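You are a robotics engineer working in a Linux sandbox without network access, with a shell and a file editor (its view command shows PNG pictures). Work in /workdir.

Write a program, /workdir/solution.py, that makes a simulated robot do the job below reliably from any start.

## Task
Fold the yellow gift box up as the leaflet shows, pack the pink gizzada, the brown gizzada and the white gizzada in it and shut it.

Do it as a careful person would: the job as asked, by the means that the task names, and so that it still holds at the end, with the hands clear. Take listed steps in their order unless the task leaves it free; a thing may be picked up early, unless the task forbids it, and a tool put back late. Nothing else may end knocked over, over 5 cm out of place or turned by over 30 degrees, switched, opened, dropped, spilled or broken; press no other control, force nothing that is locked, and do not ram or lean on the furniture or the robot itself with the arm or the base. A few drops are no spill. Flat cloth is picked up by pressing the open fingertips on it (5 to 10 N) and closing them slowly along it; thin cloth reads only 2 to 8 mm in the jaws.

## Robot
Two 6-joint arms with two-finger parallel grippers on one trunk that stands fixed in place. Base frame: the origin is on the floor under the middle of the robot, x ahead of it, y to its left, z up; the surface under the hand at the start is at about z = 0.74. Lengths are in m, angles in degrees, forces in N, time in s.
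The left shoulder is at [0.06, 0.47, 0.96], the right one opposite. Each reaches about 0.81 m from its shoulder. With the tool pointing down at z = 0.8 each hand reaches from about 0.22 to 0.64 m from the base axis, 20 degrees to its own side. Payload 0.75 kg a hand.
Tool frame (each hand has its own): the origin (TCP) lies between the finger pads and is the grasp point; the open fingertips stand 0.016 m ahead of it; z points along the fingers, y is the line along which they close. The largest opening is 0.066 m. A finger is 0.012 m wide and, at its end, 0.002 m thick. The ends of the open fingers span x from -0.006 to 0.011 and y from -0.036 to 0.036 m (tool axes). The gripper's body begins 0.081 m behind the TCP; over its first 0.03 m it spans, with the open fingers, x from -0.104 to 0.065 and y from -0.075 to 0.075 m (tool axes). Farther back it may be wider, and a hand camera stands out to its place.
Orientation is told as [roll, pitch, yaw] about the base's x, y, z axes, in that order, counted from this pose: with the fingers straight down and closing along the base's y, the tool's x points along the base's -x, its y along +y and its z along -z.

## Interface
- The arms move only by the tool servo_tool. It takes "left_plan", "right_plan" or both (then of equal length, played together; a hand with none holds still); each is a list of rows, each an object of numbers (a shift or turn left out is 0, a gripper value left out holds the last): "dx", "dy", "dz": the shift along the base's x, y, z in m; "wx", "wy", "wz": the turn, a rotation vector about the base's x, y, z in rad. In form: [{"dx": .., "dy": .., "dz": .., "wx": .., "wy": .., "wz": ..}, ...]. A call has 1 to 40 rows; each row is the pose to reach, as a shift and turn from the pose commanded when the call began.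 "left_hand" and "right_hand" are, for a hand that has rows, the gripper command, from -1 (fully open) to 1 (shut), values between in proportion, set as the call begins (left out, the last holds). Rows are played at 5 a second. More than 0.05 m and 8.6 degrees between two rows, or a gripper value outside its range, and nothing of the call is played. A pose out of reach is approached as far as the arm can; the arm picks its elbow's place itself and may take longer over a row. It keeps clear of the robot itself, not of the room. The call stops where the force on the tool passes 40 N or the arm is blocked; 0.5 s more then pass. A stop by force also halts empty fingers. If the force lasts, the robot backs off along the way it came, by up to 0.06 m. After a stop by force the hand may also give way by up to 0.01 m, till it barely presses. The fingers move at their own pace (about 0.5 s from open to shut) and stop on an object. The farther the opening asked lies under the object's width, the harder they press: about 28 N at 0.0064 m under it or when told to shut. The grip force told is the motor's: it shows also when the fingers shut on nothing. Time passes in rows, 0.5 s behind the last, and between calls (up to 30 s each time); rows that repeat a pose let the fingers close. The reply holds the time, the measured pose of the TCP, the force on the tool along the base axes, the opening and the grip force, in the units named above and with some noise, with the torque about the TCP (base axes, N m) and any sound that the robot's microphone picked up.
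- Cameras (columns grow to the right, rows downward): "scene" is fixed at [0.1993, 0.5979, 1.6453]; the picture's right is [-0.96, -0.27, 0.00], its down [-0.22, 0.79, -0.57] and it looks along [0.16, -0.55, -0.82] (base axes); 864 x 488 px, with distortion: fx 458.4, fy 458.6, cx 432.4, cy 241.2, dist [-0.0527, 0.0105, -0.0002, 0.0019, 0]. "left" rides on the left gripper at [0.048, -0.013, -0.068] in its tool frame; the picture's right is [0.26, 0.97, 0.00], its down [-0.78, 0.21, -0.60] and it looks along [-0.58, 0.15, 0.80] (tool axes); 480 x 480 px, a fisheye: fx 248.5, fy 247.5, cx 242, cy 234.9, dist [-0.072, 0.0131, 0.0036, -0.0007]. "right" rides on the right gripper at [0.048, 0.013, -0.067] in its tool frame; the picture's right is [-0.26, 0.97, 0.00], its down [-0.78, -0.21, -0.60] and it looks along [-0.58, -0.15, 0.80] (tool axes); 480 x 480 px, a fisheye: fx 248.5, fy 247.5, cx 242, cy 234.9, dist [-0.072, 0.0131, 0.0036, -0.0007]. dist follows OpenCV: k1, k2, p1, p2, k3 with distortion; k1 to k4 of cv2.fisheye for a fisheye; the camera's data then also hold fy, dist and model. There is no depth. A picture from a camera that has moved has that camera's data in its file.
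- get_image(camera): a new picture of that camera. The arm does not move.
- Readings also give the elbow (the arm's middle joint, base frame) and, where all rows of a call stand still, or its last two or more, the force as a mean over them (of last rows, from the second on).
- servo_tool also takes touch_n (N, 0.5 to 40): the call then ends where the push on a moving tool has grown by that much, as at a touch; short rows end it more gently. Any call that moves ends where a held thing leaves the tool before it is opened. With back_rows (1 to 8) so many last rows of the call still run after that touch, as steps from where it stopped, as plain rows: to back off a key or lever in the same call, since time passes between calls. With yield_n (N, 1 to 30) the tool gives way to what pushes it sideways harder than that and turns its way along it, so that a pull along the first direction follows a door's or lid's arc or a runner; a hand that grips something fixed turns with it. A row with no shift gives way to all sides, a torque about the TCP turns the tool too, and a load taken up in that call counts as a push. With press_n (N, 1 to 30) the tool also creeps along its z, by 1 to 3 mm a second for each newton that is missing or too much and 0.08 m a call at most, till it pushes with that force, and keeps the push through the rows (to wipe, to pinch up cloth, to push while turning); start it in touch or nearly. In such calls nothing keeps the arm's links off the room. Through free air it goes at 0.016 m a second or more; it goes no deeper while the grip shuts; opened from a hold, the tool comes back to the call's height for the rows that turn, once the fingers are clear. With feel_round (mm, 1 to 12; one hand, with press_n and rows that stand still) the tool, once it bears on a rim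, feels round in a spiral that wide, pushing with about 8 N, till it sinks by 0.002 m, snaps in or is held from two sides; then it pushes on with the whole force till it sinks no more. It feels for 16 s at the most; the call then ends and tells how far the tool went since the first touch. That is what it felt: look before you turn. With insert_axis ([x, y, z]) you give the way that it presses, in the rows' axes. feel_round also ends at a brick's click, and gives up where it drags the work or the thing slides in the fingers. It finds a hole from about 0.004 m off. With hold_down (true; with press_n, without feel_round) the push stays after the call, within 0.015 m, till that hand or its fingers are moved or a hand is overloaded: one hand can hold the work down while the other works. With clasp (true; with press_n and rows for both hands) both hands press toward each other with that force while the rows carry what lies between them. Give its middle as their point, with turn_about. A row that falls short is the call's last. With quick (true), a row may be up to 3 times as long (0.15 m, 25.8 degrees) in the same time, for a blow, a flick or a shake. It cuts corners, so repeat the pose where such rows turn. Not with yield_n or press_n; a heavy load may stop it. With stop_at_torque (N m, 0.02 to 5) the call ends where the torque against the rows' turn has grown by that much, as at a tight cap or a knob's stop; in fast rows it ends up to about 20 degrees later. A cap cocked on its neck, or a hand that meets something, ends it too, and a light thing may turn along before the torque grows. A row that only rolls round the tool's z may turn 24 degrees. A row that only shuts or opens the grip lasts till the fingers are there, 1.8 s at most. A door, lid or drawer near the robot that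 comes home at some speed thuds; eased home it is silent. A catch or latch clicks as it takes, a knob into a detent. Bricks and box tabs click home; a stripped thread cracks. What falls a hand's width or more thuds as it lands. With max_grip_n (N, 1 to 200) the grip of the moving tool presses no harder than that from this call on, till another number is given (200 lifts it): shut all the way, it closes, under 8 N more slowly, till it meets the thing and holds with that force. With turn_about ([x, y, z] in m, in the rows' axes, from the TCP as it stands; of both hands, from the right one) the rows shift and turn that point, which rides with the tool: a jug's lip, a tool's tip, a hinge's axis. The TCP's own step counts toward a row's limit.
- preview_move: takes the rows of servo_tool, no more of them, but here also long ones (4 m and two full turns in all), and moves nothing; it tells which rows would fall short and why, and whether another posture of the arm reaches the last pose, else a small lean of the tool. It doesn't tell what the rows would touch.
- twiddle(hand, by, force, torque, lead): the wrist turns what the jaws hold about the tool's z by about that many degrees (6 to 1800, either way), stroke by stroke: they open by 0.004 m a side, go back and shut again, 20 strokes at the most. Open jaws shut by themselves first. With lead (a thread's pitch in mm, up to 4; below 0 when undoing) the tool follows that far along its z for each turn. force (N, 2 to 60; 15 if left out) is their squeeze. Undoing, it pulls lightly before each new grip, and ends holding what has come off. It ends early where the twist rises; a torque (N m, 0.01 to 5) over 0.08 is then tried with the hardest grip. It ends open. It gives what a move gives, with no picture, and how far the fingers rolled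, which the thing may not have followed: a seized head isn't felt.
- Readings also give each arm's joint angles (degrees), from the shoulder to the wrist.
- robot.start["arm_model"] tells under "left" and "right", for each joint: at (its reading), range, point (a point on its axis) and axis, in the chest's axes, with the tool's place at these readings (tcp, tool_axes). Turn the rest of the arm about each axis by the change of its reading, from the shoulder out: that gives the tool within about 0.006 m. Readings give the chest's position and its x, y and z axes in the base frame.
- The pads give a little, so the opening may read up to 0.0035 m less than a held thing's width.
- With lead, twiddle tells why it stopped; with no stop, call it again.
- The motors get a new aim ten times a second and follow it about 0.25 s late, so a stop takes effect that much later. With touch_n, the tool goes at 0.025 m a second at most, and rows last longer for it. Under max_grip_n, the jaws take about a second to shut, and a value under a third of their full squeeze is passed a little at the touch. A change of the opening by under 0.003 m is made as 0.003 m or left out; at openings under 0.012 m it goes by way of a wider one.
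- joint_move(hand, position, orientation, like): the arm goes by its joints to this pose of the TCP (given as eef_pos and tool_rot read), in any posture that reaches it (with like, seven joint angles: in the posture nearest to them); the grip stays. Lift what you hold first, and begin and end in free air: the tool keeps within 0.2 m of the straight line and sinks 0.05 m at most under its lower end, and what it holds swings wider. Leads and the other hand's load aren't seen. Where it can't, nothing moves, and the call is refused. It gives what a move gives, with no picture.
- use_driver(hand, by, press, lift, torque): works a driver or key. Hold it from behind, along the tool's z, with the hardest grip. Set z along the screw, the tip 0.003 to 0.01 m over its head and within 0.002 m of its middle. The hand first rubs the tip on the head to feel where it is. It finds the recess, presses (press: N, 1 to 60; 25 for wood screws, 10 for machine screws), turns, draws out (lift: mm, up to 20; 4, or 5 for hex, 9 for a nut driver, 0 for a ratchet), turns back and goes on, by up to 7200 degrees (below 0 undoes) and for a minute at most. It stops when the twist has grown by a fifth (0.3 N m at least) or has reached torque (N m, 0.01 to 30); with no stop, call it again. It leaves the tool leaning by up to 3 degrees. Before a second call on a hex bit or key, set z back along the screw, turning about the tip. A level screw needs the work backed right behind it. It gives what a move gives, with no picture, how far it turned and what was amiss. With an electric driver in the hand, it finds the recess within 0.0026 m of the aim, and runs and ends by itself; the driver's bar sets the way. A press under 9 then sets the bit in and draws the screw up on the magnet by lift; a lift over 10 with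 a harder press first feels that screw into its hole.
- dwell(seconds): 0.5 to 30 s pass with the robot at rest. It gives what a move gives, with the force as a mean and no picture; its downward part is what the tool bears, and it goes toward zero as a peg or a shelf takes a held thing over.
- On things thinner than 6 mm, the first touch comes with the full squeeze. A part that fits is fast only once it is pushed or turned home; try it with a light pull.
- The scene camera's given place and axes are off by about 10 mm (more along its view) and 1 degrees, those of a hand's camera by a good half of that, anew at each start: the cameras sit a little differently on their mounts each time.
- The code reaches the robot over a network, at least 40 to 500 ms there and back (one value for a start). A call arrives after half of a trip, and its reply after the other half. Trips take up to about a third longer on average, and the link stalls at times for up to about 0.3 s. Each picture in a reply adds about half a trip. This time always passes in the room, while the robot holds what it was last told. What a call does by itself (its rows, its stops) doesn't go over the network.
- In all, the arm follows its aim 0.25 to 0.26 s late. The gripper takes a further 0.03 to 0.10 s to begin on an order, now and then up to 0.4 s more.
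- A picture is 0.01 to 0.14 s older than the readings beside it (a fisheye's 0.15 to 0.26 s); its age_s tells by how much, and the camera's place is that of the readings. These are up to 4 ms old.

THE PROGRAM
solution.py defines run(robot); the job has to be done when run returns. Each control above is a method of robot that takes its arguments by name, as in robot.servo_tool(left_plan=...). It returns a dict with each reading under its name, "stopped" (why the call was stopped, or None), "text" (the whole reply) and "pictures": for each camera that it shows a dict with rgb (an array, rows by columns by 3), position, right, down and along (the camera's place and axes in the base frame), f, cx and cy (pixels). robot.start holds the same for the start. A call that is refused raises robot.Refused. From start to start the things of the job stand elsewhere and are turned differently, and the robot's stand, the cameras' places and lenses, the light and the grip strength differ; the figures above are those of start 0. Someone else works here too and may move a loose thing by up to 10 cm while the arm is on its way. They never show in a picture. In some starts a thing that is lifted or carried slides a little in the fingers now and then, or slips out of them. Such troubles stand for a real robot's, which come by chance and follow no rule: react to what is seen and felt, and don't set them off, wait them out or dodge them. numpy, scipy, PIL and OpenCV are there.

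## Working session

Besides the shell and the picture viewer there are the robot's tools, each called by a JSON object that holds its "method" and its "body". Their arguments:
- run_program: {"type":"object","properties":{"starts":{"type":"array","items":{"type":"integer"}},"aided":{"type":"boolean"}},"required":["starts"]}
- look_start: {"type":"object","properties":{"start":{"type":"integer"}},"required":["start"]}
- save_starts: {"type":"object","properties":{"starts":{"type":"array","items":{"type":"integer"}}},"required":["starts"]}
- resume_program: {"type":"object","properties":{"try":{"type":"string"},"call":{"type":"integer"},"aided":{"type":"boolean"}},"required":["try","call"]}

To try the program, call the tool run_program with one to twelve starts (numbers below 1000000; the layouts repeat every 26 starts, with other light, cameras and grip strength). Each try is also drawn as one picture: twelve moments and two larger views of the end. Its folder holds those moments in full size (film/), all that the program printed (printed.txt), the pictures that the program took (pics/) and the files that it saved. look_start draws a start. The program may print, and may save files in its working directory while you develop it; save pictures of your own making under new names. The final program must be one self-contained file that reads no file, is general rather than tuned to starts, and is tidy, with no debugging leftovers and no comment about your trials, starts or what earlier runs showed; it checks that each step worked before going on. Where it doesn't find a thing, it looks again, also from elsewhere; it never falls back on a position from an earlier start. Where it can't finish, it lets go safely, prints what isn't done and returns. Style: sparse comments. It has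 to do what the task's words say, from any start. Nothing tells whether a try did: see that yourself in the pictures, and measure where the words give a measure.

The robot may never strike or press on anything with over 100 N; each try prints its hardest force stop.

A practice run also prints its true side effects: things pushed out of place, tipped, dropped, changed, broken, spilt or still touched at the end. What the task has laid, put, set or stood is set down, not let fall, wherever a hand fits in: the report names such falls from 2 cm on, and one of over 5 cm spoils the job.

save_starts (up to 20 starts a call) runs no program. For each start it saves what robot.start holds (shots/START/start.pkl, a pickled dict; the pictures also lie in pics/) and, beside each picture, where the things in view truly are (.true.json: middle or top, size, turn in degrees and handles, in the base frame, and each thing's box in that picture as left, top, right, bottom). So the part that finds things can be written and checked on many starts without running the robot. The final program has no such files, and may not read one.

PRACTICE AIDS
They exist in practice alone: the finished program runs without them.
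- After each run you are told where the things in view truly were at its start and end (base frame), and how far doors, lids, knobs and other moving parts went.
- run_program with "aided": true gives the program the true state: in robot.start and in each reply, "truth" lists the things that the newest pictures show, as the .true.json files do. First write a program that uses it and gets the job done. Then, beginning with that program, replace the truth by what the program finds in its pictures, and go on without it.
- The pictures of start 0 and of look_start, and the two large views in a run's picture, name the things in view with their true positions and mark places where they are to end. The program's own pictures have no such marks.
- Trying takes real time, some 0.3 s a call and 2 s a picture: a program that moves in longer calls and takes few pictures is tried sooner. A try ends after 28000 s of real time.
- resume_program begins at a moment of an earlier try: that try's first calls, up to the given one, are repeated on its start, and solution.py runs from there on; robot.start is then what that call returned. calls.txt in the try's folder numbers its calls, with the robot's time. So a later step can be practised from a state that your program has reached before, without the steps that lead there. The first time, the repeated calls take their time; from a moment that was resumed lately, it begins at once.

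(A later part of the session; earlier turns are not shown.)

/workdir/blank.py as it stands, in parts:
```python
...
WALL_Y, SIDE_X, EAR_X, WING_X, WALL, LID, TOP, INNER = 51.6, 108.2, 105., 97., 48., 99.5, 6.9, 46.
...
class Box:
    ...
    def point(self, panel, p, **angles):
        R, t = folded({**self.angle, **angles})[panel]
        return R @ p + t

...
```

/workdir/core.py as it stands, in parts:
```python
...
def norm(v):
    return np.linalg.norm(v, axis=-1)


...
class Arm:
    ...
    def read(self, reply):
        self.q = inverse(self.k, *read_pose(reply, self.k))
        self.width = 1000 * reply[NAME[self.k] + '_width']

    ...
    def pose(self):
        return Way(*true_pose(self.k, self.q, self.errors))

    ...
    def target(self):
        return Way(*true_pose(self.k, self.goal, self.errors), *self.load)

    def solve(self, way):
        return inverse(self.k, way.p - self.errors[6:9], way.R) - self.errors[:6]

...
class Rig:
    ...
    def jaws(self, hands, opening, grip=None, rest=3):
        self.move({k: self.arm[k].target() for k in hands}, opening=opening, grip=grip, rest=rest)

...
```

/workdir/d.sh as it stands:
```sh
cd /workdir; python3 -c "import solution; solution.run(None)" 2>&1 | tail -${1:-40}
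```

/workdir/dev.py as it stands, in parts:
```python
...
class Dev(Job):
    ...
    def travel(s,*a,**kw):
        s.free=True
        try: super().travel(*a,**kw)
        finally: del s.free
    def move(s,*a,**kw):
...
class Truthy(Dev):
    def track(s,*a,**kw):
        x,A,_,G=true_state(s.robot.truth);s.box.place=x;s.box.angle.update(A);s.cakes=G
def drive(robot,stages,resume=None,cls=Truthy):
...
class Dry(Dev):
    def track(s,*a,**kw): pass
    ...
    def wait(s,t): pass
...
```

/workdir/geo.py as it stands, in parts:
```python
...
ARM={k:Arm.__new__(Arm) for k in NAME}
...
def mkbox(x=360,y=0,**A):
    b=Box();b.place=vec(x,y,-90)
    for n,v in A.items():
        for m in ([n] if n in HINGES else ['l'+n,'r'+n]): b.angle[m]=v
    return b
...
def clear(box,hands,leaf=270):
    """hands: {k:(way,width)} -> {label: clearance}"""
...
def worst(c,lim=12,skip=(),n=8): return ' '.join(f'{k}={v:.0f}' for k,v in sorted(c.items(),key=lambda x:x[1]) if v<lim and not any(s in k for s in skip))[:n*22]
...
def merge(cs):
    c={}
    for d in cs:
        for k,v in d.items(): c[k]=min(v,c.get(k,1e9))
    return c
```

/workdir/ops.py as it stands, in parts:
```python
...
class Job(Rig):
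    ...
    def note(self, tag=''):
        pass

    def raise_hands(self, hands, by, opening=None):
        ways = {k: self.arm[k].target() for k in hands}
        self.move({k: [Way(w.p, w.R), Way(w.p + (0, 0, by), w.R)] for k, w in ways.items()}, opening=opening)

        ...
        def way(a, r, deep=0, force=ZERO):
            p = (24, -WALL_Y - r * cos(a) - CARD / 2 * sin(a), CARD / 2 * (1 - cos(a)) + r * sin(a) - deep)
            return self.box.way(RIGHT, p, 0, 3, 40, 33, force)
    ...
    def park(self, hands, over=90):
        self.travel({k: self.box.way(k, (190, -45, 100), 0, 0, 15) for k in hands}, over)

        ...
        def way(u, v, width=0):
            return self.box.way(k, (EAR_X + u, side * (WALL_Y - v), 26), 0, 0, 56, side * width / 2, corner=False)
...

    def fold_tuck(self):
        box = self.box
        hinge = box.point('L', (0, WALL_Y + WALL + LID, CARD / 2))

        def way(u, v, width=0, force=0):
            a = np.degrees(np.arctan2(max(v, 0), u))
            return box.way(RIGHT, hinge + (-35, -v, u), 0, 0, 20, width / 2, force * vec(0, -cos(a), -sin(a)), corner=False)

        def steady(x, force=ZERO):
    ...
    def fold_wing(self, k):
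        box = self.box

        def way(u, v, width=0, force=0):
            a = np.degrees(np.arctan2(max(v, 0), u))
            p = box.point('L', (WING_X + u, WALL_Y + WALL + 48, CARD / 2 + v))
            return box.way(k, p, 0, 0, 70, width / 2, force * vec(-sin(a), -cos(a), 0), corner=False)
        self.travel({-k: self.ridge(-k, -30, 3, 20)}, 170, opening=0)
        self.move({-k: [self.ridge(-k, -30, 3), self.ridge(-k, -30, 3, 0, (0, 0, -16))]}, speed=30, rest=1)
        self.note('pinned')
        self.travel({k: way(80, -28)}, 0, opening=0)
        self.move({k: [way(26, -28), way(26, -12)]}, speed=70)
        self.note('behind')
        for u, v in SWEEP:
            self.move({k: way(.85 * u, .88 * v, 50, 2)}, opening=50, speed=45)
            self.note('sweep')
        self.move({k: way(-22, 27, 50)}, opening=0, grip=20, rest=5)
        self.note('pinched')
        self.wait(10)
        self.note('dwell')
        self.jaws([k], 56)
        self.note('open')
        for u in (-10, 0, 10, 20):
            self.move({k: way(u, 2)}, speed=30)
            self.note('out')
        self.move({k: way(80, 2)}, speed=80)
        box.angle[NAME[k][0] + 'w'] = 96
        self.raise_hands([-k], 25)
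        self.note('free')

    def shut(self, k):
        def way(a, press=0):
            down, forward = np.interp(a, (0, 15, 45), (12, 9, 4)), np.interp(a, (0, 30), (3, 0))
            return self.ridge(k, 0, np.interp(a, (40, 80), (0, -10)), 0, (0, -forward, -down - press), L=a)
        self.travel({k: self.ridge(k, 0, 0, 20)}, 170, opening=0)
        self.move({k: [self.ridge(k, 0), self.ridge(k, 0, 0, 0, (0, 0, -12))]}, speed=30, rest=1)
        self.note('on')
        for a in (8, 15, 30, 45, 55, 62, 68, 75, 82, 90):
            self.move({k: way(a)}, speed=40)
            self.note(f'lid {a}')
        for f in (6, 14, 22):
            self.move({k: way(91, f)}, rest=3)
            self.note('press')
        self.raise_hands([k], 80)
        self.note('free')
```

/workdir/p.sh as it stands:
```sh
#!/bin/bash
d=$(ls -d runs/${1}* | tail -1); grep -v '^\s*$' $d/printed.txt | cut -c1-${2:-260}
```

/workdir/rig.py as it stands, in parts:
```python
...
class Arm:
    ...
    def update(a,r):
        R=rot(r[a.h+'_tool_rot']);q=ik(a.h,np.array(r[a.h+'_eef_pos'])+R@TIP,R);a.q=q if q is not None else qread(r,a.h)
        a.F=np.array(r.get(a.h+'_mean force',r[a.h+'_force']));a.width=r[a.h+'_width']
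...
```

```bash
cd /workdir && ./p.sh 048 | grep -v "~"
```

```text
195 pinned | l [-185  -54   97] e[-3 -1 -4] w24 g0 | r [-31  46 150] e[-1  1 -1] w0 g25 | box d[0.1 0.1] 0.1 tilt 1 B=90 F=90 T=111 lfe=89 li=99 lo=90 lt=80 ro=89 rt=83 rw=2
197 behind | l [-126   61   93] e[-3  0 -5] w0 g26 | box d[ 0.  -0.1] 0.0 L=2 T=113
198 sweep | l [-125   64   94] e[-3  0 -3] w49 g0 | box d[ 0. -0.] 0.1 lw=29
199 sweep | l [-119   56   94] e[-5  3 -3] w49 g0 | box d[ 0.1 -0.1] 0.0 lw=49
200 sweep | l [-106   47   94] e[-4  0 -3] w49 g0 | box d[ 0.  -0.1] 0.0 lw=78
201 sweep | l [-91  46  94] e[-2 -1 -3] w50 g0 | box d[ 0.1 -0. ] 0.0 lw=109
202 sweep | l [-81  54  95] e[-3  3 -2] w50 g0 | box d[ 0.1 -0. ] 0.1 lw=134
203 pinched | l [-77  48  92] e[-2  0 -5] w5 g29 | box d[ 0.1 -0.7] 0.4 lw=172
204 dwell | box d[ 0.  -0.8] 0.4 
205 open | l [-76  46  95] e[-1 -1 -2] w56 g0 | box d[-0.  -0.8] 0.4 lw=130
206 out | l [-89  46  94] e[-2 -2 -3] w56 g0 | box d[ 0.  -0.8] 0.4 lw=111
207 out | l [-99  45  94] e[-2 -2 -3] w56 g0 | box d[-0.  -0.8] 0.5 lw=103
208 out | l [-110   46   94] e[-3 -2 -3] w56 g0 | box d[-0.1 -0.8] 0.5 
209 out | l [-119   45   95] e[-2 -2 -3] w56 g0 | box d[-0.1 -0.8] 0.5 
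211 free | l [-179   45   94] e[-2 -2 -3] w56 g0 | r [-31  44 172] e[-1 -2 -3] w0 g26 | box d[ 0.1 -0.4] 0.3 T=104
== done j.fold_wing(LEFT),j.park([RIGHT],175),j.track() call 212 t 437.7
215 pinned | l [ 29  45 151] e[-1  0  0] w0 g26 | r [184 -45  97] e[ 0  0 -5] w0 g26 | box d[0.7 0.4] 0.1 T=112 ri=96
217 behind | r [121  62  94] e[-2  0 -3] w0 g26 | box d[0.7 0.4] 0.1 
218 sweep | r [121  65  96] e[ 0  1 -2] w50 g0 | box d[0.6 0.1] -0.1 rw=33
219 sweep | r [117  58  95] e[ 3  5 -2] w50 g0 | box d[0.6 0.1] -0.1 rw=52
220 sweep | r [102  49  95] e[ 0  2 -2] w50 g0 | box d[0.7 0.1] -0.1 rw=87
221 sweep | r [88 49 93] e[-1  1 -4] w50 g1 | box d[0.6 0.2] 0.0 rw=117
222 sweep | r [79 55 94] e[ 1  4 -2] w50 g1 | box d[0.6 0.2] 0.0 rw=137
223 pinched | r [75 48 93] e[ 0  0 -4] w6 g28 | box d[0.6 0. ] -0.1 T=114 rw=172
224 dwell | box d[ 0.6 -0. ] -0.1 
225 open | r [75 47 93] e[ 0 -1 -4] w56 g0 | box d[ 0.7 -0. ] -0.1 rw=131
226 out | r [82 42 93] e[-5 -6 -4] w56 g1 | box d[0.7 0.1] -0.2 rw=117
227 out | r [90 40 93] e[-7 -8 -5] w56 g2 | box d[ 0.7 -0. ] -0.2 tilt 1 L=4 rw=103
228 out | r [100  40  93] e[-7 -8 -5] w56 g2 | box d[0.9 0.1] -0.1 tilt 2 L=5 rw=88
229 out | r [112  42  92] e[-5 -6 -5] w56 g1 | box d[ 0.9 -0.1] -0.0 tilt 3 rw=71
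231 free | l [ 28  44 173] e[-2 -2 -3] w0 g26 | r [177  47  94] e[ 0 -1 -3] w56 g0 | box d[0.6 0. ] -0.1 L=2 T=104 rw=84
== done j.park([LEFT],0),j.fold_wing(RIGHT),j.park([LEFT],175),j.track() call 232 t 481.7
234  | l [-187  -47   99] e[-3 -2 -3] w0 g26 | r [183 -46  99] e[-1 -1 -3] w56 g0 | box d[-0.   0.1] 0.0 B=91 F=90 L=0 T=103 lfe=89 li=99 lo=90 lt=80 lw=103 ri=96 ro=89 rt=83 rw=84
== done j.park([RIGHT],0),j.wait(5),j.note() call 234 t 490.1
```

```bash
cd /workdir && python3 - <<'E'
s=open('ops.py').read()
s=s.replace("""        self.wait(10)
        self.note('dwell')
        self.jaws([k], 56)
        self.note('open')
        for u in (-10, 0, 10, 20):
            self.move({k: way(u, 2)}, speed=30)
            self.note('out')
        self.move({k: way(80, 2)}, speed=80)
""","""        self.wait(2.5)
        self.note('dwell')
        self.move({k: way(-22, 18)}, opening=66, grip=200, rest=2)
        self.note('open')
        self.move({k: way(80, 18)}, speed=80)
""")
open('ops.py','w').write(s)
E
cat > solution.py <<'E'
import sys; sys.path.insert(0,'/workdir')
from dev import *
def run(robot): drive(robot,['j.park([LEFT],0),j.fold_wing(RIGHT),j.park([LEFT],175),j.track()','j.park([RIGHT],0),j.shut(RIGHT),j.park([RIGHT]),j.wait(5),j.note()'],resume=('048_start22',212))
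E
./d.sh 20
```

```text
   ~ 216 L.f-/L=-1 L.f-/T=-0 L.f+/L=0 L.f+/T=0
== dry j.park([LEFT],0),j.fold_wing(RIGHT),j.park([LEFT],175),j.track() 227
   ~ 238 R.cam/T=7
   ~ 239 R.cam/T=0
   ~ 240 R.cam/T=-7
== dry j.park([RIGHT],0),j.shut(RIGHT),j.park([RIGHT]),j.wait(5),j.note() 245
```

{"method": "resume_program", "body": {"try": "runs/048_start22", "call": 212, "aided": true}}

```text
start 22: the program ran to its end; ended at 492 s after 30 calls; force stops 1, the hardest at 40 N; side effects: gift box lid is still touched; picture: runs/049_start22/film.png
truly, at the start (base frame, m): yellow gift box middle [0.337, -0.035, 0.741], turned -88.0 degrees; pink gizzada middle [0.285, 0.345, 0.749], turned -114.0 degrees; yellow gift box inside top [0.341, -0.035, 0.743], turned -88.0 degrees; brown gizzada middle [0.434, 0.212, 0.749], turned -131.0 degrees; white gizzada middle [0.42, -0.29, 0.749], turned 139.0 degrees; yellow gift box right outer wall middle [0.341, -0.167, 0.741], turned to -0.0 degrees (shut 90.0, open 0.0); yellow gift box right front ear middle [0.267, -0.165, 0.741], turned to -0.0 degrees (shut 90.0, open 0.0); yellow gift box right wall top middle [0.342, -0.195, 0.741], turned to 0.0 degrees (shut 90.0, open 0.0); yellow gift box left inner wall middle [0.33, 0.151, 0.741], turned to 0.0 degrees (shut 90.0, open 0.0); yellow gift box right inner wall middle [0.343, -0.221, 0.741], turned to 0.0 degrees (shut 90.0, open 0.0); yellow gift box left wall top middle [0.331, 0.125, 0.741], turned to 0.0 degrees (shut 90.0, open 0.0); yellow gift box right back ear middle [0.415, -0.159, 0.741], turned to 0.0 degrees (shut 90.0, open 0.0); yellow gift box front wall middle [0.261, -0.038, 0.741], turned to 0.0 degrees (shut 90.0, open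 0.0); yellow gift box left back ear middle [0.406, 0.095, 0.741], turned to 0.0 degrees (shut 90.0, open 0.0); yellow gift box left outer wall middle [0.332, 0.098, 0.741], turned to -0.0 degrees (shut 90.0, open 0.0); yellow gift box back wall middle [0.412, -0.032, 0.741], turned to -0.0 degrees (shut 90.0, open 0.0)
truly, at the end (base frame, m): yellow gift box middle [0.389, 0.008, 0.741], turned -90.0 degrees; pink gizzada middle [0.285, 0.345, 0.749], turned -114.0 degrees; brown gizzada middle [0.452, 0.222, 0.749], turned -113.0 degrees; white gizzada middle [0.42, -0.29, 0.749], turned 139.0 degrees; yellow gift box tuck flap middle [0.34, 0.007, 0.81], turned to 86.2 degrees (shut 90.0, open 0.0); yellow gift box lid middle [0.395, 0.008, 0.809], turned to 67.0 degrees (shut 90.0, open 0.0); yellow gift box front wall middle [0.337, 0.007, 0.765], turned to 89.2 degrees (shut 90.0, open 0.0); yellow gift box right lid wing middle [0.387, -0.087, 0.794], turned to 97.8 degrees (shut 90.0, open 0.0); yellow gift box left wall top middle [0.389, 0.113, 0.79], turned to 80.1 degrees (shut 90.0, open 0.0); yellow gift box left lid wing middle [0.387, 0.101, 0.794], turned to 102.9 degrees (shut 90.0, open 0.0); yellow gift box right wall top middle [0.39, -0.098, 0.79], turned to 82.8 degrees (shut 90.0, open 0.0); yellow gift box back wall middle [0.441, 0.008, 0.766], turned to 90.0 degrees (shut 90.0, open 0.0); yellow gift box left outer wall middle [0.388, 0.116, 0.766], turned to 89.5 degrees (shut 90.0, open 0.0); yellow gift box right front ear middle [0.36, -0.098, 0.764], turned to 89.4 degrees (shut 90.0, open 0.0); yellow gift box right inner wall middle [0.39, -0.094, 0.767], turned to 96.2 degrees (shut 90.0, open 0.0); yellow gift box right back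 ear middle [0.419, -0.097, 0.764], turned to 89.4 degrees (shut 90.0, open 0.0)
truly, parts that move: yellow gift box right outer wall turns from 90 (shut) to 0 (open) degrees: -0 at the start, -0 to -0 on the way, -0 at the end; yellow gift box right front ear turns from 90 (shut) to 0 (open) degrees: -0 at the start, -0 to 89.5 on the way, 89.4 at the end; yellow gift box right wall top turns from 90 (shut) to 0 (open) degrees: 0 at the start, 0 to 82.8 on the way, 82.8 at the end; yellow gift box left inner wall turns from 90 (shut) to 0 (open) degrees: 0 at the start, 0 to 98.9 on the way, 98.9 at the end; yellow gift box right inner wall turns from 90 (shut) to 0 (open) degrees: 0 at the start, 0 to 96.3 on the way, 96.2 at the end; yellow gift box left wall top turns from 90 (shut) to 0 (open) degrees: 0 at the start, 0 to 80.1 on the way, 80.1 at the end; yellow gift box right back ear turns from 90 (shut) to 0 (open) degrees: 0 at the start, 0 to 89.4 on the way, 89.4 at the end; yellow gift box front wall turns from 90 (shut) to 0 (open) degrees: 0 at the start, 0 to 90.2 on the way, 89.2 at the end
```

```bash
cd /workdir && ./p.sh 049 | grep -v "~"
```

```text
215 pinned | l [ 29  44 151] e[-1 -1  0] w0 g25 | r [184 -45  97] e[ 0  0 -5] w0 g26 | box d[0.7 0.3] 0.1 B=91 F=90 L=2 T=112 li=99 lo=89 lt=80 lw=103 rbe=89 rfe=90 ri=96 ro=89 rt=83 rw=2
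217 behind | r [121  62  95] e[-2  0 -3] w0 g26 | box d[0.7 0.4] 0.1 
218 sweep | r [121  64  95] e[-1  1 -2] w50 g0 | box d[0.7 0.4] 0.1 rw=34
219 sweep | r [117  58  95] e[ 3  5 -2] w50 g0 | box d[0.7 0.4] 0.1 rw=51
220 sweep | r [102  49  95] e[ 0  2 -2] w50 g0 | box d[0.6 0.3] 0.1 rw=88
221 sweep | r [89 48 93] e[ 0  1 -3] w50 g0 | box d[0.6 0.4] 0.1 rw=116
222 sweep | r [80 54 94] e[ 2  3 -3] w50 g0 | box d[0.6 0.4] 0.1 rw=137
223 pinched | r [75 47 93] e[ 0  0 -4] w6 g28 | box d[0.5 0.2] -0.1 rw=172
224 dwell | box d[0.5 0.1] -0.1 
225 open | r [75 32 94] e[ 0  0 -3] w66 g0 | box d[0.6 0.1] -0.1 rw=98
227 free | l [ 28  45 174] e[-2 -1 -2] w0 g26 | r [178  32  94] e[ 1  0 -3] w66 g0 | box d[0.5 0.1] -0.1 T=103
== done j.park([LEFT],0),j.fold_wing(RIGHT),j.park([LEFT],175),j.track() call 228 t 470.2
231 on | l [-187  -45   99] e[-2  0 -3] w0 g26 | r [ -1  47 150] e[-1  0  0] w0 g26 | box d[-0. -0.] -0.0 T=109
232 lid 8 | r [ -1  30 148] e[-1 -6 -2] w0 g26 | box d[-0.  0.] -0.1 L=10
233 lid 15 | r [ -1  19 145] e[-1 -5 -2] w0 g26 | box d[-0.1  0.1] -0.0 L=16
234 lid 30 | r [ -2  -3 135] e[-2 -3 -2] w0 g26 | box d[-0.1  0.1] 0.0 L=30 T=105
235 lid 45 | r [ -1 -22 120] e[-1 -2  0] w0 g26 | box d[-0.1  0.1] 0.0 L=44 T=103
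236 lid 55 | r [ -2 -33 102] e[-2 -5 -4] w0 g26 | box d[-0.3  3.3] 0.2 L=57
237 lid 62 | r [ -2 -37  91] e[-2 -5 -5] w0 g26 | box d[-0.4  4.7] 0.3 L=64
238 lid 68 | r [ -3 -35  91] e[-3  0  4] w0 g25 | box d[-1.6  5.7] 0.3 F=89 L=66 T=99
239 lid 75 | r [ -6 -33  90] e[-6  4 15] w0 g26 | box d[-4.   7.3] 0.0 B=89 F=87 L=68 T=95
240 lid 82 | r [-10 -30  90] e[-10   8  26] w0 g26 | box d[-7.9  9. ] -0.1 B=87 F=86 L=70 T=89
241 lid 90 | r [-12 -26  87] e[-12  12  38] w0 g25 | box d[-10.1  10.5] -0.3 B=83 F=83 L=75 T=81
  !! stopped in row 3 (right hand): the force on the tool passed its limit at 40 N (the readings are from after the stop); the commanded pose is now the measured one []
    q right [  58.   38.   87.    7.   38. -133.]
^^^^^^^^^^^^^^^^^^^^^^^^
  File "/workdir/dev.py", line 82, in move
    try: super().move(*a,**kw)
  File "/workdir/core.py", line 228, in move
    self.play({k: x[i:i + 40] for k, x in rows.items()}, dict(options))
  File "/workdir/dev.py", line 72, in play
    s.send(rows,options)
  File "/workdir/dev.py", line 73, in send
    def send(s,rows,options): Job.play(s,rows,options)
  File "/workdir/core.py", line 248, in play
    raise (Slipped if 'left the tool' in why else Trouble)(f'a move was cut short ({why})')
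core.Trouble: a move was cut short (stopped in row 3 (right hand): the force on the tool passed its limit at 40 N (the readings are from after the stop); the commanded pose is now the measured one)
242 exc | l [-188  -45   98] e[0 0 0] w0 g26 | r [-15 -27  90] e[0 0 0] w0 g0 | box d[-11.   13.5] -0.4 B=90 F=89 L=67 T=86
```

```bash
cd /workdir && cat > /tmp/t1.py <<'E'
import sys; sys.path.insert(0,'/workdir')
from geo import *
def ridge(box,k,x,tilt=20,lean=-5,facing=90):
    p=box.point('L',(x,199.1,1.5))+(0,0,1.5)
    return box.way(k,p,facing,tilt,lean,corner=False)
for facing,tilt,lean in ((-40,0,50),(-50,0,45),(-60,0,45),(-45,0,60),(-30,0,60),(-90,0,35),(-70,0,40),(-45,-15,50),(-45,15,50)):
    cs=[]
    for L,z,T in((58,72,116),(65,68,118),(72,64,118)):
        box=mkbox(370,0,F=90,B=90,L=L,T=T,fe=90,be=90,o=90,t=90,i=90,w=98)
        p=box.point('T',(50,199.1+np.interp(L,(58,72),(30,16)),-2))
        h={RIGHT:(ridge(box,RIGHT,5),0),LEFT:(box.way(LEFT,p,facing,tilt,lean,corner=False),0)}
        cs.append(clear(box,h))
    print(facing,tilt,lean,p.round(),worst(merge(cs),25,skip=('R.f+/L','R.f-/L','R.f+/T','R.f-/T'),n=9))
E
python3 /tmp/t1.py
```

```text
-40 0 50 [ 50. -44.  64.] L.f+/T=-4 L.f+/L=-4 L.f-/T=-1 L.f-/L=1 L.f-/F=9 L.f+/F=9 L.d405/R.rail=10 L.f+/lw=14 L.joint6=22 R.f-/F=24 L.f+/lt=24 L.f+/li=24
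-50 0 45 [ 50. -44.  64.] L.f+/T=-4 L.f+/L=-4 L.f-/T=-2 L.f-/L=0 L.d405/R.rail=2 L.f+/F=9 L.f-/F=9 L.body/stand=20 L.f+/lw=20 R.f-/F=24 L.joint5=24
-60 0 45 [ 50. -44.  64.] L.f+/T=-3 L.f+/L=-3 L.f-/T=-2 L.d405/R.rail=-0 L.f-/L=0 L.f-/F=9 L.f+/F=9 L.body/stand=20 R.f-/F=24 L.body/R.rail=24
-45 0 60 [ 50. -44.  64.] L.f+/T=-2 L.f+/L=-2 L.f-/T=-1 L.f-/L=3 L.f-/F=8 L.f+/F=8 L.body/stand=13 L.joint6=14 L.f+/lw=17 L.rail/stand=18 L.d405/R.rail=19 L.f+/lt=20 L.f+/li=20 L.f+/lo=21 L.f+/lfe=22 R.f-/F=24
-30 0 60 [ 50. -44.  64.] L.joint6=-5 L.f+/L=-4 L.f+/T=-4 L.f-/T=-0 L.f-/L=2 L.f+/lw=6 L.f-/F=8 L.f+/F=9 L.f+/lt=14 L.f+/li=14 L.f+/lo=15 L.f+/lfe=17 L.body/stand=18 L.f-/lw=24 R.f-/F=24
-90 0 35 [ 50. -44.  64.] L.d405/R.rail=-6 L.rail/R.f-=-3 L.f-/T=-3 L.f+/T=-3 L.f+/L=-2 L.f-/L=-2 L.rail/R.rail=-0 L.body/R.rail=1 L.rail/R.f+=6 L.f+/F=9 L.f-/F=9 L.rail/R.body=15 L.f-/R.f-=21 L.body/R.d405=22 L.rail/R.d405=
-70 0 40 [ 50. -44.  64.] L.d405/R.rail=-5 L.f+/T=-3 L.f+/L=-3 L.f-/T=-2 L.f-/L=-1 L.f+/F=9 L.f-/F=9 L.body/R.rail=16 L.rail/R.f-=19 L.rail/R.d405=19 L.rail/R.rail=20 R.f-/F=24
-45 -15 50 [ 50. -44.  64.] L.joint4=-10 L.f+/L=-6 L.f+/T=-6 L.f-/T=-2 L.f-/L=-1 L.f+/F=9 L.f-/F=9 L.f+/lw=9 L.f+/lt=19 L.f+/li=19 L.f+/lo=21 L.f+/lfe=22 R.f-/F=24
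-45 15 50 [ 50. -44.  64.] L.f+/T=-2 L.f+/L=-1 L.f-/T=-0 L.d405/R.rail=3 L.f-/L=4 L.body/stand=8 L.f-/F=9 L.f+/F=9 L.rail/stand=15 L.f+/lw=21 R.f-/F=24
```

```bash
cd /workdir && python3 - <<'E'
s=open('ops.py').read()
i=s.index("    def shut(self, k):")
s=s[:i]+'''    def shut(self, k):
        """One hand brings the lid down by its front crease while the other steers the tuck flap behind the front wall."""
        box = self.box

        def way(a, press=0):
            down, forward = np.interp(a, (0, 15, 45), (12, 9, 3)), np.interp(a, (0, 30), (2, 0))
            return self.ridge(k, 20, 0, 0, (0, -forward, -down - press), L=a)

        def steer(a, flap=116, back=0):
            p = box.point('T', (40, WALL_Y + WALL + LID + np.interp(a, (56, 72), (31, 17)), -1), L=a, T=flap)
            w = box.way(-k, p + (back, -back, back / 2), -45, 0, 60, corner=False)
            return w._replace(p=w.p + drift)
        self.travel({k: self.ridge(k, 20, 0, 20)}, 170, opening=0)
        self.move({k: [self.ridge(k, 20), self.ridge(k, 20, 0, 0, (0, 0, -12))]}, speed=30, rest=1)
        self.note('on')
        self.move({k: [way(a) for a in (8, 15, 30, 45, 54)]}, speed=40)
        self.note('lid 54')
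        drift = (self.arm[k].pose().p - self.arm[k].target().p) * (1, 1, 0)
        self.travel({-k: steer(54, 103, 40)}, 0, opening=0)
        self.move({-k: [steer(54, 103, 5), steer(54)]}, speed=30)
        self.note('steered')
        for a in (60, 66, 72):
            self.move({k: way(a), -k: steer(a)}, speed=30)
            self.note(f'lid {a}')
        self.move({-k: steer(72, 110, 50)})
        self.note('alone')
        self.park([-k], 0)
        for a in (80, 86, 90):
            self.move({k: way(a, 3)}, speed=40)
            self.note(f'lid {a}')
        for f in (8, 14, 20):
            self.move({k: way(91, f)}, rest=3)
            self.note('press')
        self.raise_hands([k], 80)
        self.note('free')
'''
open('ops.py','w').write(s)
E
cat > solution.py <<'E'
import sys; sys.path.insert(0,'/workdir')
from dev import *
def run(robot): drive(robot,['j.park([RIGHT],0),j.shut(RIGHT),j.park([RIGHT]),j.wait(5),j.note(),j.wait(25),j.note()'],resume=('049_start22',228))
E
./d.sh 20
```

```text
   ~ 233 L.rail/stand=-9 L.d405/R.rail=7 L.cam/stand=7
   ~ 234 L.rail/stand=-2 L.body/stand=3
   ~ 238 L.rail/stand=-15 L.body/stand=-2 L.cam/stand=0
   ~ 239 L.rail/stand=-21 L.cam/stand=-3 L.body/stand=-1 L.d405/R.rail=4
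   ~ 241 R.cam/T=3
   ~ 242 R.cam/T=-1
== dry j.park([RIGHT],0),j.shut(RIGHT),j.park([RIGHT]),j.wait(5),j.note(),j.wait(25),j.note() 247
```

{"method": "resume_program", "body": {"try": "runs/049_start22", "call": 228, "aided": true}}

```text
start 22: the program ran to its end; ended at 494 s after 10 calls; force stops 0; side effects: gift box lid is still touched; picture: runs/050_start22/film.png
truly, at the start (base frame, m): yellow gift box middle [0.337, -0.035, 0.741], turned -88.0 degrees; pink gizzada middle [0.285, 0.345, 0.749], turned -114.0 degrees; yellow gift box inside top [0.341, -0.035, 0.743], turned -88.0 degrees; brown gizzada middle [0.434, 0.212, 0.749], turned -131.0 degrees; white gizzada middle [0.42, -0.29, 0.749], turned 139.0 degrees; yellow gift box right outer wall middle [0.341, -0.167, 0.741], turned to -0.0 degrees (shut 90.0, open 0.0); yellow gift box right front ear middle [0.267, -0.165, 0.741], turned to -0.0 degrees (shut 90.0, open 0.0); yellow gift box right wall top middle [0.342, -0.195, 0.741], turned to 0.0 degrees (shut 90.0, open 0.0); yellow gift box left inner wall middle [0.33, 0.151, 0.741], turned to 0.0 degrees (shut 90.0, open 0.0); yellow gift box right inner wall middle [0.343, -0.221, 0.741], turned to 0.0 degrees (shut 90.0, open 0.0); yellow gift box left wall top middle [0.331, 0.125, 0.741], turned to 0.0 degrees (shut 90.0, open 0.0); yellow gift box right back ear middle [0.415, -0.159, 0.741], turned to 0.0 degrees (shut 90.0, open 0.0); yellow gift box front wall middle [0.261, -0.038, 0.741], turned to 0.0 degrees (shut 90.0, open 0.0); yellow gift box left back ear middle [0.406, 0.095, 0.741], turned to 0.0 degrees (shut 90.0, open 0.0); yellow gift box left outer wall middle [0.332, 0.098,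 0.741], turned to -0.0 degrees (shut 90.0, open 0.0); yellow gift box back wall middle [0.412, -0.032, 0.741], turned to -0.0 degrees (shut 90.0, open 0.0)
truly, at the end (base frame, m): yellow gift box middle [0.383, -0.008, 0.742], turned -92.0 degrees; pink gizzada middle [0.285, 0.345, 0.749], turned -114.0 degrees; brown gizzada middle [0.452, 0.222, 0.749], turned -113.0 degrees; white gizzada middle [0.42, -0.29, 0.749], turned 139.0 degrees; yellow gift box tuck flap middle [0.336, -0.007, 0.794], turned to 102.8 degrees (shut 90.0, open 0.0); yellow gift box lid middle [0.385, -0.008, 0.802], turned to 73.6 degrees (shut 90.0, open 0.0); yellow gift box front wall middle [0.331, -0.007, 0.765], turned to 90.2 degrees (shut 90.0, open 0.0); yellow gift box left lid wing middle [0.382, 0.085, 0.787], turned to 102.9 degrees (shut 90.0, open 0.0); yellow gift box left wall top middle [0.386, 0.097, 0.79], turned to 80.1 degrees (shut 90.0, open 0.0); yellow gift box right wall top middle [0.38, -0.113, 0.79], turned to 82.8 degrees (shut 90.0, open 0.0); yellow gift box left inner wall middle [0.386, 0.093, 0.768], turned to 98.9 degrees (shut 90.0, open 0.0); yellow gift box right inner wall middle [0.38, -0.109, 0.767], turned to 96.2 degrees (shut 90.0, open 0.0); yellow gift box left outer wall middle [0.386, 0.1, 0.766], turned to 89.5 degrees (shut 90.0, open 0.0); yellow gift box back wall middle [0.434, -0.01, 0.766], turned to 91.6 degrees (shut 90.0, open 0.0); gift box leaflet middle [0.734, 0.062, 0.873], turned -91.0 degrees
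truly, parts that move: yellow gift box right outer wall turns from 90 (shut) to 0 (open) degrees: -0 at the start, -0 to 89.5 on the way, 89.5 at the end; yellow gift box right front ear turns from 90 (shut) to 0 (open) degrees: -0 at the start, -0 to -0 on the way, -0 at the end; yellow gift box right wall top turns from 90 (shut) to 0 (open) degrees: 0 at the start, 0 to 82.8 on the way, 82.8 at the end; yellow gift box left inner wall turns from 90 (shut) to 0 (open) degrees: 0 at the start, 0 to 98.9 on the way, 98.9 at the end; yellow gift box right inner wall turns from 90 (shut) to 0 (open) degrees: 0 at the start, 0 to 96.3 on the way, 96.2 at the end; yellow gift box left wall top turns from 90 (shut) to 0 (open) degrees: 0 at the start, 0 to 80.1 on the way, 80.1 at the end; yellow gift box right back ear turns from 90 (shut) to 0 (open) degrees: 0 at the start, 0 to 0 on the way, 0 at the end; yellow gift box front wall turns from 90 (shut) to 0 (open) degrees: 0 at the start, 0 to 90.2 on the way, 90.2 at the end
```

```bash
cd /workdir && ./p.sh 050 | grep -v "~"
```

```text
231 on | l [-187  -45   99] e[-2  0 -3] w0 g25 | r [ 20  49 150] e[0 2 0] w0 g26 | box d[ 0.1 -0.1] 0.0 tilt 1 B=91 F=90 L=1 T=107 lo=90 lt=80 lw=103 ri=96 ro=90 rt=83 rw=98
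232 lid 54 | r [ 19 -30 110] e[-1  0  2] w0 g26 | box d[-0.1 -0. ] 0.0 L=52 T=103
234 steered | l [-41 -41  74] e[ 0 -3 -2] w0 g26 | box d[1.9 4. ] -1.1 T=109
235 lid 60 | l [-43 -40  69] e[-2  0 -2] w0 g26 | r [ 19 -38  95] e[-1 -2 -4] w0 g26 | box d[3.3 6.4] -1.9 L=62
236 lid 66 | l [-43 -41  65] e[-2  1 -2] w0 g26 | r [ 19 -41  86] e[-1 -1 -4] w0 g26 | box d[4.1 7.4] -2.4 L=67 T=106
237 lid 72 | l [-42 -43  61] e[-1  1  0] w0 g26 | r [ 19 -45  77] e[-1 -1 -4] w0 g26 | box d[4.6 7.5] -2.4 L=73 T=103
  !! None ["left hand out of reach, approached as far as the arm can: row 3 (row 3: the arm would meet the robot's body; short by 0.005 m and 0.0 degrees)"]
    q left [  73.   21.  139. -140.   40.  168.]
^^^^^^^^^
  File "<string>", line 1, in <module>
  File "/workdir/ops.py", line 360, in shut
    self.move({-k: steer(72, 110, 50)})
  File "/workdir/dev.py", line 82, in move
    try: super().move(*a,**kw)
  File "/workdir/core.py", line 228, in move
    self.play({k: x[i:i + 40] for k, x in rows.items()}, dict(options))
  File "/workdir/dev.py", line 72, in play
    s.send(rows,options)
  File "/workdir/dev.py", line 73, in send
    def send(s,rows,options): Job.play(s,rows,options)
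  File "/workdir/core.py", line 248, in play
    raise (Slipped if 'left the tool' in why else Trouble)(f'a move was cut short ({why})')
core.Trouble: a move was cut short (out of reach)
238 exc | l [-78 -80  76] e[0 0 0] w0 g26 | r [ 19 -45  76] e[0 0 0] w0 g26 | box d[4.7 7.5] -2.4 
```

```bash
cd /workdir && python3 - <<'E'
s=open('ops.py').read()
i=s.index("    def shut(self, k):")
s=s[:i]+'''    def shut(self, k):
        """One hand starts the lid by its crease, then steers the tuck flap behind the front wall as the other presses."""
        box = self.box

        def carry(a):
            return self.ridge(-k, 40, 0, 0, (0, -np.interp(a, (0, 30), (2, 0)), -np.interp(a, (0, 15, 45), (12, 9, 3))), L=a)

        def press(a, force=5, up=0):
            p = box.point('L', (50, WALL_Y + WALL + 62, 0), L=a) + (0, 0, up)
            return box.way(k, p + (0, 6, 0), 90, 20, -5, force=(0, 0, -force), corner=False)

        def steer(a, flap=116, off=0):
            p = box.point('T', (20, WALL_Y + WALL + LID + np.interp(a, (54, 72), (31, 17)), -1), L=a, T=flap)
            return box.way(-k, p + off * vec(1, -.3, .7), -45, 0, 60, corner=False)
        self.travel({-k: self.ridge(-k, 40, 0, 20)}, 170, opening=0)
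        self.move({-k: [self.ridge(-k, 40), self.ridge(-k, 40, 0, 0, (0, 0, -12))]}, speed=30, rest=1)
        self.note('on')
        self.move({-k: [carry(a) for a in (8, 15, 30, 45, 52)]}, speed=40)
        self.note('lid 52')
        self.travel({k: press(52, 0, 25)}, 130, opening=0)
        self.move({k: [press(52, 0), press(54)]}, speed=30, rest=1)
        self.note('pressed')
        self.move({-k: self.ridge(-k, 90, 25, 25, L=52)})
        self.note('handed')
        self.travel({-k: steer(54, 90, 45)}, 0)
        self.move({-k: [steer(54, 95, 5), steer(54)]}, speed=40)
        self.note('steered')
        for a in (60, 66, 72):
            self.move({k: press(a), -k: steer(a)}, speed=30)
            self.note(f'lid {a}')
        self.move({-k: [steer(72, 90, 5), steer(72, 90, 60)]})
        self.note('alone')
        self.park([-k], 0)
        for a in (80, 86, 90):
            self.move({k: press(a, 8)}, speed=40)
            self.note(f'lid {a}')
        for f in (12, 18, 24):
            self.move({k: press(91, f)}, rest=3)
            self.note('press')
        self.raise_hands([k], 80)
        self.note('free')
'''
open('ops.py','w').write(s)
E
./d.sh 20
```

```text
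   ~ 233 R.f+/T=-9 R.f-/T=-7
   ~ 236 R.f+/T=-13 R.f-/T=-12 R.f+/rw=-2 L.rail/stand=-0
   ~ 238 R.cam/L=6 R.cam/T=7
   ~ 239 R.cam/T=3 R.cam/L=3 R.cam/rw=6
   ~ 240 R.cam/T=-1 R.cam/L=1 R.cam/rw=2
   ~ 241 R.cam/T=-1 R.cam/L=1 R.cam/rw=2 L.rail/stand=3 L.body/stand=5
   ~ 242 R.f-/T=-14 R.f+/rw=-10 R.f+/T=-8 L.rail/stand=-4 R.cam/T=-1 R.cam/L=1 R.cam/rw=2
   ~ 243 R.cam/T=-6 R.cam/rw=-3 R.cam/L=-2
   ~ 244 R.cam/T=-10 R.cam/rw=-7 R.cam/L=-3 R.rail/T=4
   ~ 245 R.cam/rw=-10 R.cam/T=-10 R.cam/L=-3 R.rail/T=1 R.rail/rw=7
   ~ 246 R.cam/rw=-11 R.cam/T=-9 R.cam/L=-3 R.rail/T=1 R.rail/rw=7
   ~ 250 R.f-/T=3 R.f+/T=4
== dry j.park([RIGHT],0),j.shut(RIGHT),j.park([RIGHT]),j.wait(5),j.note(),j.wait(25),j.note() 250
```

```bash
cd /workdir && python3 - <<'E'
s=open('ops.py').read()
s=s.replace("""        self.note('lid 52')
""","""        box.angle['L'] = 52
        self.note('lid 52')
""").replace("""            self.move({k: press(a), -k: steer(a)}, speed=30)
""","""            box.angle['L'] = a
            self.move({k: press(a), -k: steer(a)}, speed=30)
""").replace("""            self.move({k: press(a, 8)}, speed=40)
""","""            box.angle['L'] = a
            self.move({k: press(a, 8)}, speed=40)
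""")
open('ops.py','w').write(s)
E
./d.sh 20
```

```text
   ~ 233 L.f-/L=-1 L.f-/T=-0 L.f+/T=-0 L.f+/L=0
   ~ 236 R.f+/L=-2 R.f-/L=-2 L.rail/stand=-0
   ~ 241 L.rail/stand=3 L.body/stand=5
   ~ 242 L.rail/stand=-4 R.f+/L=-0 R.f-/L=-0
== dry j.park([RIGHT],0),j.shut(RIGHT),j.park([RIGHT]),j.wait(5),j.note(),j.wait(25),j.note() 250
```

{"method": "resume_program", "body": {"try": "runs/049_start22", "call": 228, "aided": true}}

```text
start 22: the program ran to its end; ended at 551 s after 24 calls; force stops 0; side effects: none; picture: runs/051_start22/film.png
truly, at the start (base frame, m): yellow gift box middle [0.337, -0.035, 0.741], turned -88.0 degrees; pink gizzada middle [0.285, 0.345, 0.749], turned -114.0 degrees; yellow gift box inside top [0.341, -0.035, 0.743], turned -88.0 degrees; brown gizzada middle [0.434, 0.212, 0.749], turned -131.0 degrees; white gizzada middle [0.42, -0.29, 0.749], turned 139.0 degrees; yellow gift box right outer wall middle [0.341, -0.167, 0.741], turned to -0.0 degrees (shut 90.0, open 0.0); yellow gift box right front ear middle [0.267, -0.165, 0.741], turned to -0.0 degrees (shut 90.0, open 0.0); yellow gift box right wall top middle [0.342, -0.195, 0.741], turned to 0.0 degrees (shut 90.0, open 0.0); yellow gift box left inner wall middle [0.33, 0.151, 0.741], turned to 0.0 degrees (shut 90.0, open 0.0); yellow gift box right inner wall middle [0.343, -0.221, 0.741], turned to 0.0 degrees (shut 90.0, open 0.0); yellow gift box left wall top middle [0.331, 0.125, 0.741], turned to 0.0 degrees (shut 90.0, open 0.0); yellow gift box right back ear middle [0.415, -0.159, 0.741], turned to 0.0 degrees (shut 90.0, open 0.0); yellow gift box front wall middle [0.261, -0.038, 0.741], turned to 0.0 degrees (shut 90.0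, open 0.0); yellow gift box left back ear middle [0.406, 0.095, 0.741], turned to 0.0 degrees (shut 90.0, open 0.0); yellow gift box left outer wall middle [0.332, 0.098, 0.741], turned to -0.0 degrees (shut 90.0, open 0.0); yellow gift box back wall middle [0.412, -0.032, 0.741], turned to -0.0 degrees (shut 90.0, open 0.0)
truly, at the end (base frame, m): pink gizzada middle [0.285, 0.345, 0.749], turned -114.0 degrees; brown gizzada middle [0.452, 0.222, 0.749], turned -113.0 degrees; white gizzada middle [0.42, -0.29, 0.749], turned 139.0 degrees; yellow gift box right wall top middle [0.359, -0.112, 0.79], turned to 82.8 degrees (shut 90.0, open 0.0); yellow gift box right lid wing middle [0.359, -0.101, 0.803], turned to 97.8 degrees (shut 90.0, open 0.0); yellow gift box right outer wall middle [0.358, -0.115, 0.766], turned to 89.4 degrees (shut 90.0, open 0.0); yellow gift box left outer wall middle [0.392, 0.099, 0.766], turned to 89.5 degrees (shut 90.0, open 0.0); yellow gift box tuck flap middle [0.336, -0.002, 0.825], turned to 102.6 degrees (shut 90.0, open 0.0); yellow gift box lid middle [0.384, -0.009, 0.817], turned to 55.4 degrees (shut 90.0, open 0.0); yellow gift box front wall middle [0.324, 0.0, 0.765], turned to 89.4 degrees (shut 90.0, open 0.0); yellow gift box back wall middle [0.426, -0.016, 0.766], turned to 91.3 degrees (shut 90.0, open 0.0); gift box leaflet middle [0.734, 0.062, 0.873], turned -91.0 degrees
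truly, parts that move: yellow gift box right outer wall turns from 90 (shut) to 0 (open) degrees: -0 at the start, -0 to 89.5 on the way, 89.4 at the end; yellow gift box right front ear turns from 90 (shut) to 0 (open) degrees: -0 at the start, -0 to -0 on the way, -0 at the end; yellow gift box right wall top turns from 90 (shut) to 0 (open) degrees: 0 at the start, 0 to 82.8 on the way, 82.8 at the end; yellow gift box left inner wall turns from 90 (shut) to 0 (open) degrees: 0 at the start, 0 to 98.9 on the way, 98.9 at the end; yellow gift box right inner wall turns from 90 (shut) to 0 (open) degrees: 0 at the start, 0 to 96.2 on the way, 96.2 at the end; yellow gift box left wall top turns from 90 (shut) to 0 (open) degrees: 0 at the start, 0 to 80.1 on the way, 80.1 at the end; yellow gift box right back ear turns from 90 (shut) to 0 (open) degrees: 0 at the start, 0 to 0 on the way, 0 at the end; yellow gift box front wall turns from 90 (shut) to 0 (open) degrees: 0 at the start, 0 to 90.2 on the way, 89.4 at the end
```

```bash
cd /workdir && ./p.sh 051 | grep -v "~"
```

```text
231 on | l [-42  47 151] e[-2  0  1] w0 g25 | r [184 -46  99] e[ 0 -1 -3] w66 g0 | box d[0.2 0. ] 0.0 B=91 L=1 T=107 li=99 lo=90 lt=80 lw=103 ri=96 ro=90 rt=83 rw=98
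232 lid 52 | l [-41 -29 114] e[-1 -1  3] w0 g26 | box d[1.1 1.1] -0.0 F=90 L=50 T=103
234 pressed | r [49  4 80] e[-1 -4 -7] w0 g26 | box d[0.9 1.4] -0.2 L=61
235 handed | l [-91 -55 134] e[-1 -1 -2] w0 g26 | box d[0.6 0.1] -0.6 
237 steered | l [-18 -43  74] e[ 2 -5 -2] w0 g26 | box d[2.2 2.4] -6.1 T=105
238 lid 60 | l [-20 -41  70] e[ 0 -1 -2] w0 g26 | r [51  3 75] e[ 1  0 -6] w0 g26 | box d[2.6 4.5] -8.3 L=63
239 lid 66 | l [-19 -43  66] e[ 1 -1  0] w0 g26 | r [51  0 70] e[ 1  0 -6] w0 g26 | box d[3.3 4.4] -8.7 L=70
240 lid 72 | l [-19 -45  62] e[ 1 -1  0] w0 g26 | r [51 -2 64] e[ 1  0 -6] w0 g25 | box d[3.3 4.4] -8.6 L=76
241 alone | l [-82 -71 101] e[-2 -1 -5] w0 g26 | box d[3.7 3.6] -8.8 T=103
243 lid 80 | l [-187  -45   98] e[-3  0 -3] w0 g26 | r [52 -6 50] e[  2  -2 -11] w0 g26 | box d[6.6 1.6] -9.0 L=90
244 lid 86 | r [53 -7 48] e[ 3 -2 -6] w0 g25 | box d[7.5 0.8] -9.0 L=92
245 lid 90 | r [52 -6 48] e[ 2 -1 -2] w0 g26 | box d[5.9 2.1] -9.1 
246 press | r [51 -6 49] e[ 1  0 -1] w0 g25 | box d[5.5 2.2] -9.0 
247 press | box d[5.5 2.2] -9.0 
248 press | box d[5.4 2.2] -9.0 
249 free | r [ 49  -4 124] e[-1  1 -5] w0 g26 | box d[ 4.3 -0.3] -9.7 L=55
251  | r [184 -44  99] e[ 0  1 -3] w0 g26 | box d[ 4.3 -0.3] -9.7 B=91 F=89 L=55 T=103 li=99 lo=90 lt=80 lw=103 ri=96 ro=89 rt=83 rw=98
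252  | box d[ 4.3 -0.3] -9.7 B=91 F=89 L=55 T=103 li=99 lo=90 lt=80 lw=103 ri=96 ro=89 rt=83 rw=98
== done j.park([RIGHT],0),j.shut(RIGHT),j.park([RIGHT]),j.wait(5),j.note(),j.wait(25),j.note() call 252 t 550.6
```

```bash
cd /workdir && cat > /tmp/t1.py <<'E'
import sys; sys.path.insert(0,'/workdir')
from geo import *
for xc in (365,380):
  for x,facing,tilt,lean in ((50,90,20,-5),(50,90,20,-12),(50,90,22,-20),(50,80,28,-12),(50,70,30,-10),(50,0,0,25),(50,0,0,35)):
    cs=[]
    for L,T,up in((0,0,20),(0,0,0),(20,10,0),(8,90,0),(8,135,0)):
        box=mkbox(xc,0,F=90,B=90,L=L,T=T,fe=90,be=90,o=90,t=90,i=90,w=0)
        p=box.point('T',(x,241.5,0))+(0,0,2+up)
        h={RIGHT:(box.way(RIGHT,p,facing,tilt,lean,corner=False),0)}
        cs.append(clear(box,h))
        if up: q=ARM[RIGHT].solve(h[RIGHT][0])
    print(xc,x,facing,tilt,lean,q.round(),worst(merge(cs),25,skip=('R.f+/T','R.f-/T'),n=5))
print()
for sx,px,facing,tilt,lean in ((0,0,90,20,-5),(0,0,0,0,35),(0,0,0,0,45),(0,5,30,0,40),(5,5,0,-10,40),(5,5,0,10,40)):
    cs=[]
    for L,T in((54,108),(63,110),(72,110)):
        box=mkbox(375,0,F=90,B=90,L=L,T=T,fe=90,be=90,o=90,t=90,i=90,w=98)
        p=box.point('T',(sx,199.1+np.interp(L,(54,72),(31,17)),-2))
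        h={RIGHT:(box.way(RIGHT,box.point('L',(px,99.6+50,-3)),facing,tilt,lean,corner=False),0),LEFT:(box.way(LEFT,p,-45,0,60,corner=False),0)}
        cs.append(clear(box,h))
    print(sx,px,facing,tilt,lean,worst(merge(cs),25,skip=('L.f+/L','L.f-/L','L.f+/T','L.f-/T','/F'),n=9))
E
python3 /tmp/t1.py
```

```text
365 50 90 20 -5 [  46.   26.   73.   11.   63. -137.] R.f+/L=7 R.f-/L=9 R.f+/rw=15
365 50 90 20 -12 [  48.   23.   79.    5.   55. -132.] R.f+/L=13 R.f-/L=14 R.f+/rw=20
365 50 90 22 -20 [  51.   19.   86.   -3.   45. -124.] R.f+/L=19 R.f-/L=19 R.f+/rw=25
365 50 80 28 -12 [  48.   19.   87.    5.   44. -122.] R.f-/L=15 R.f+/L=16 R.f+/rw=21
365 50 70 30 -10 [  50.   18.   89.    1.   41. -108.] R.f-/L=15 R.f+/L=19
365 50 0 0 25 [ 43.  27.  72.  20.  65. -53.] R.f-/L=3 R.f-/rw=9
365 50 0 0 35 [ 40.  24.  81.  32.  55. -64.] R.f-/L=1 R.f-/rw=3
380 50 90 20 -5 [  45.   29.   69.   12.   65. -138.] R.f+/L=7 R.f-/L=9 R.f+/rw=15
380 50 90 20 -12 [  47.   25.   75.    5.   57. -133.] R.f+/L=13 R.f-/L=14 R.f+/rw=20
380 50 90 22 -20 [  49.   21.   84.   -2.   46. -126.] R.f+/L=19 R.f-/L=19 R.f+/rw=25
380 50 80 28 -12 [  47.   21.   84.    6.   45. -123.] R.f-/L=15 R.f+/L=16 R.f+/rw=21
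380 50 70 30 -10 [  48.   20.   86.    2.   42. -110.] R.f-/L=15 R.f+/L=19
380 50 0 0 25 [ 42.  30.  68.  20.  66. -54.] R.f-/L=3 R.f-/rw=9
380 50 0 0 35 [ 39.  26.  78.  32.  57. -65.] R.f-/L=1 R.f-/rw=3

0 0 90 20 -5 R.f+/L=-1 R.f-/L=-0 R.f+/T=15 L.body/stand=16 R.f-/T=19 L.d405/R.rail=19 L.rail/stand=21 L.d405/R.d405=23
0 0 0 0 35 R.f+/L=-1 R.f-/L=-0 R.cam/L=14 R.f+/T=15 L.body/stand=16 R.cam/rw=17 R.cam/T=17 L.rail/stand=21
0 0 0 0 45 R.f+/L=-1 R.f-/L=-1 R.cam/rw=6 R.cam/L=6 R.f+/T=13 L.body/stand=16 R.cam/T=17 R.rail/L=18 R.rail/T=18 L.rail/stand=21
0 5 30 0 40 R.f+/L=-0 R.f-/L=0 L.body/stand=16 L.rail/stand=21
5 5 0 -10 40 R.f+/L=-1 R.f-/L=-0 R.cam/L=15 L.body/stand=16 R.cam/rw=16 R.f+/T=19 L.rail/stand=21 R.cam/T=21
5 5 0 10 40 R.f+/L=-1 R.f-/L=0 R.cam/L=5 R.cam/rw=6 R.f+/T=8 R.cam/T=12 L.body/stand=16 R.rail/L=18 R.rail/T=18 L.rail/stand=21 R.f+/rw=24
```

```bash
cd /workdir && cp ops.py old/ops2.py && python3 - <<'E'
s=open('ops.py').read()
i=s.index("    def fold_tuck(self):");j=s.index("    def ridge(")
s=s[:i]+'''    def fold_tuck(self, k, end=135):
        """Presses on the flap's edge toward the lid's crease, so that the flap folds and the lid stays up."""
        box = self.box

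        def way(flap, lid, force=0, up=0):
            p = box.point('T', (50, 241.5, 0), L=lid, T=flap) + (0, 0, up + max(flap - 100, 0) / 8)
            aim = box.point('B', (50, WALL_Y + WALL, 0)) - p
            return box.way(k, p, 90, 20, -14, force=force * aim / norm(aim) - (0, lid / 20, 0), corner=False)
        flap, lid = box.angle['T'], box.angle['L']
        self.travel({k: way(flap, lid, 0, 18)}, 215, opening=0)
        self.move({k: [way(flap, lid), way(flap, lid, 7)]}, speed=30, rest=1)
        self.note('on')
        for f, l, n in ((4, 12, 8), (10, 20, 10), (25, 18, 9), (45, 14, 7), (70, 10, 6), (95, 8, 6), (115, 6, 7), (end, 5, 8)):
            self.move({k: way(f, l, n)}, speed=25)
            self.note(f'tuck {f} {l}')
        self.wait(3)
        self.note('dwell')
        self.wait(3)
        self.note('dwell')
        self.move({k: [way(f, 3, n) for f, n in ((120, 4), (100, 2), (80, 0))] + [way(80, 3, 0, 30)]}, speed=50)
        box.angle.update(T=80, L=3)
        self.note('free')

'''+s[j:]
open('ops.py','w').write(s)
E
cat > solution.py <<'E'
import sys; sys.path.insert(0,'/workdir')
from dev import *
def run(robot): drive(robot,['j.fold_tuck(RIGHT),j.wait(3),j.track(),j.note()'],resume=('047_start22',175))
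E
./d.sh 20
```

```text
== dry j.fold_tuck(RIGHT),j.wait(3),j.track(),j.note() 186
```

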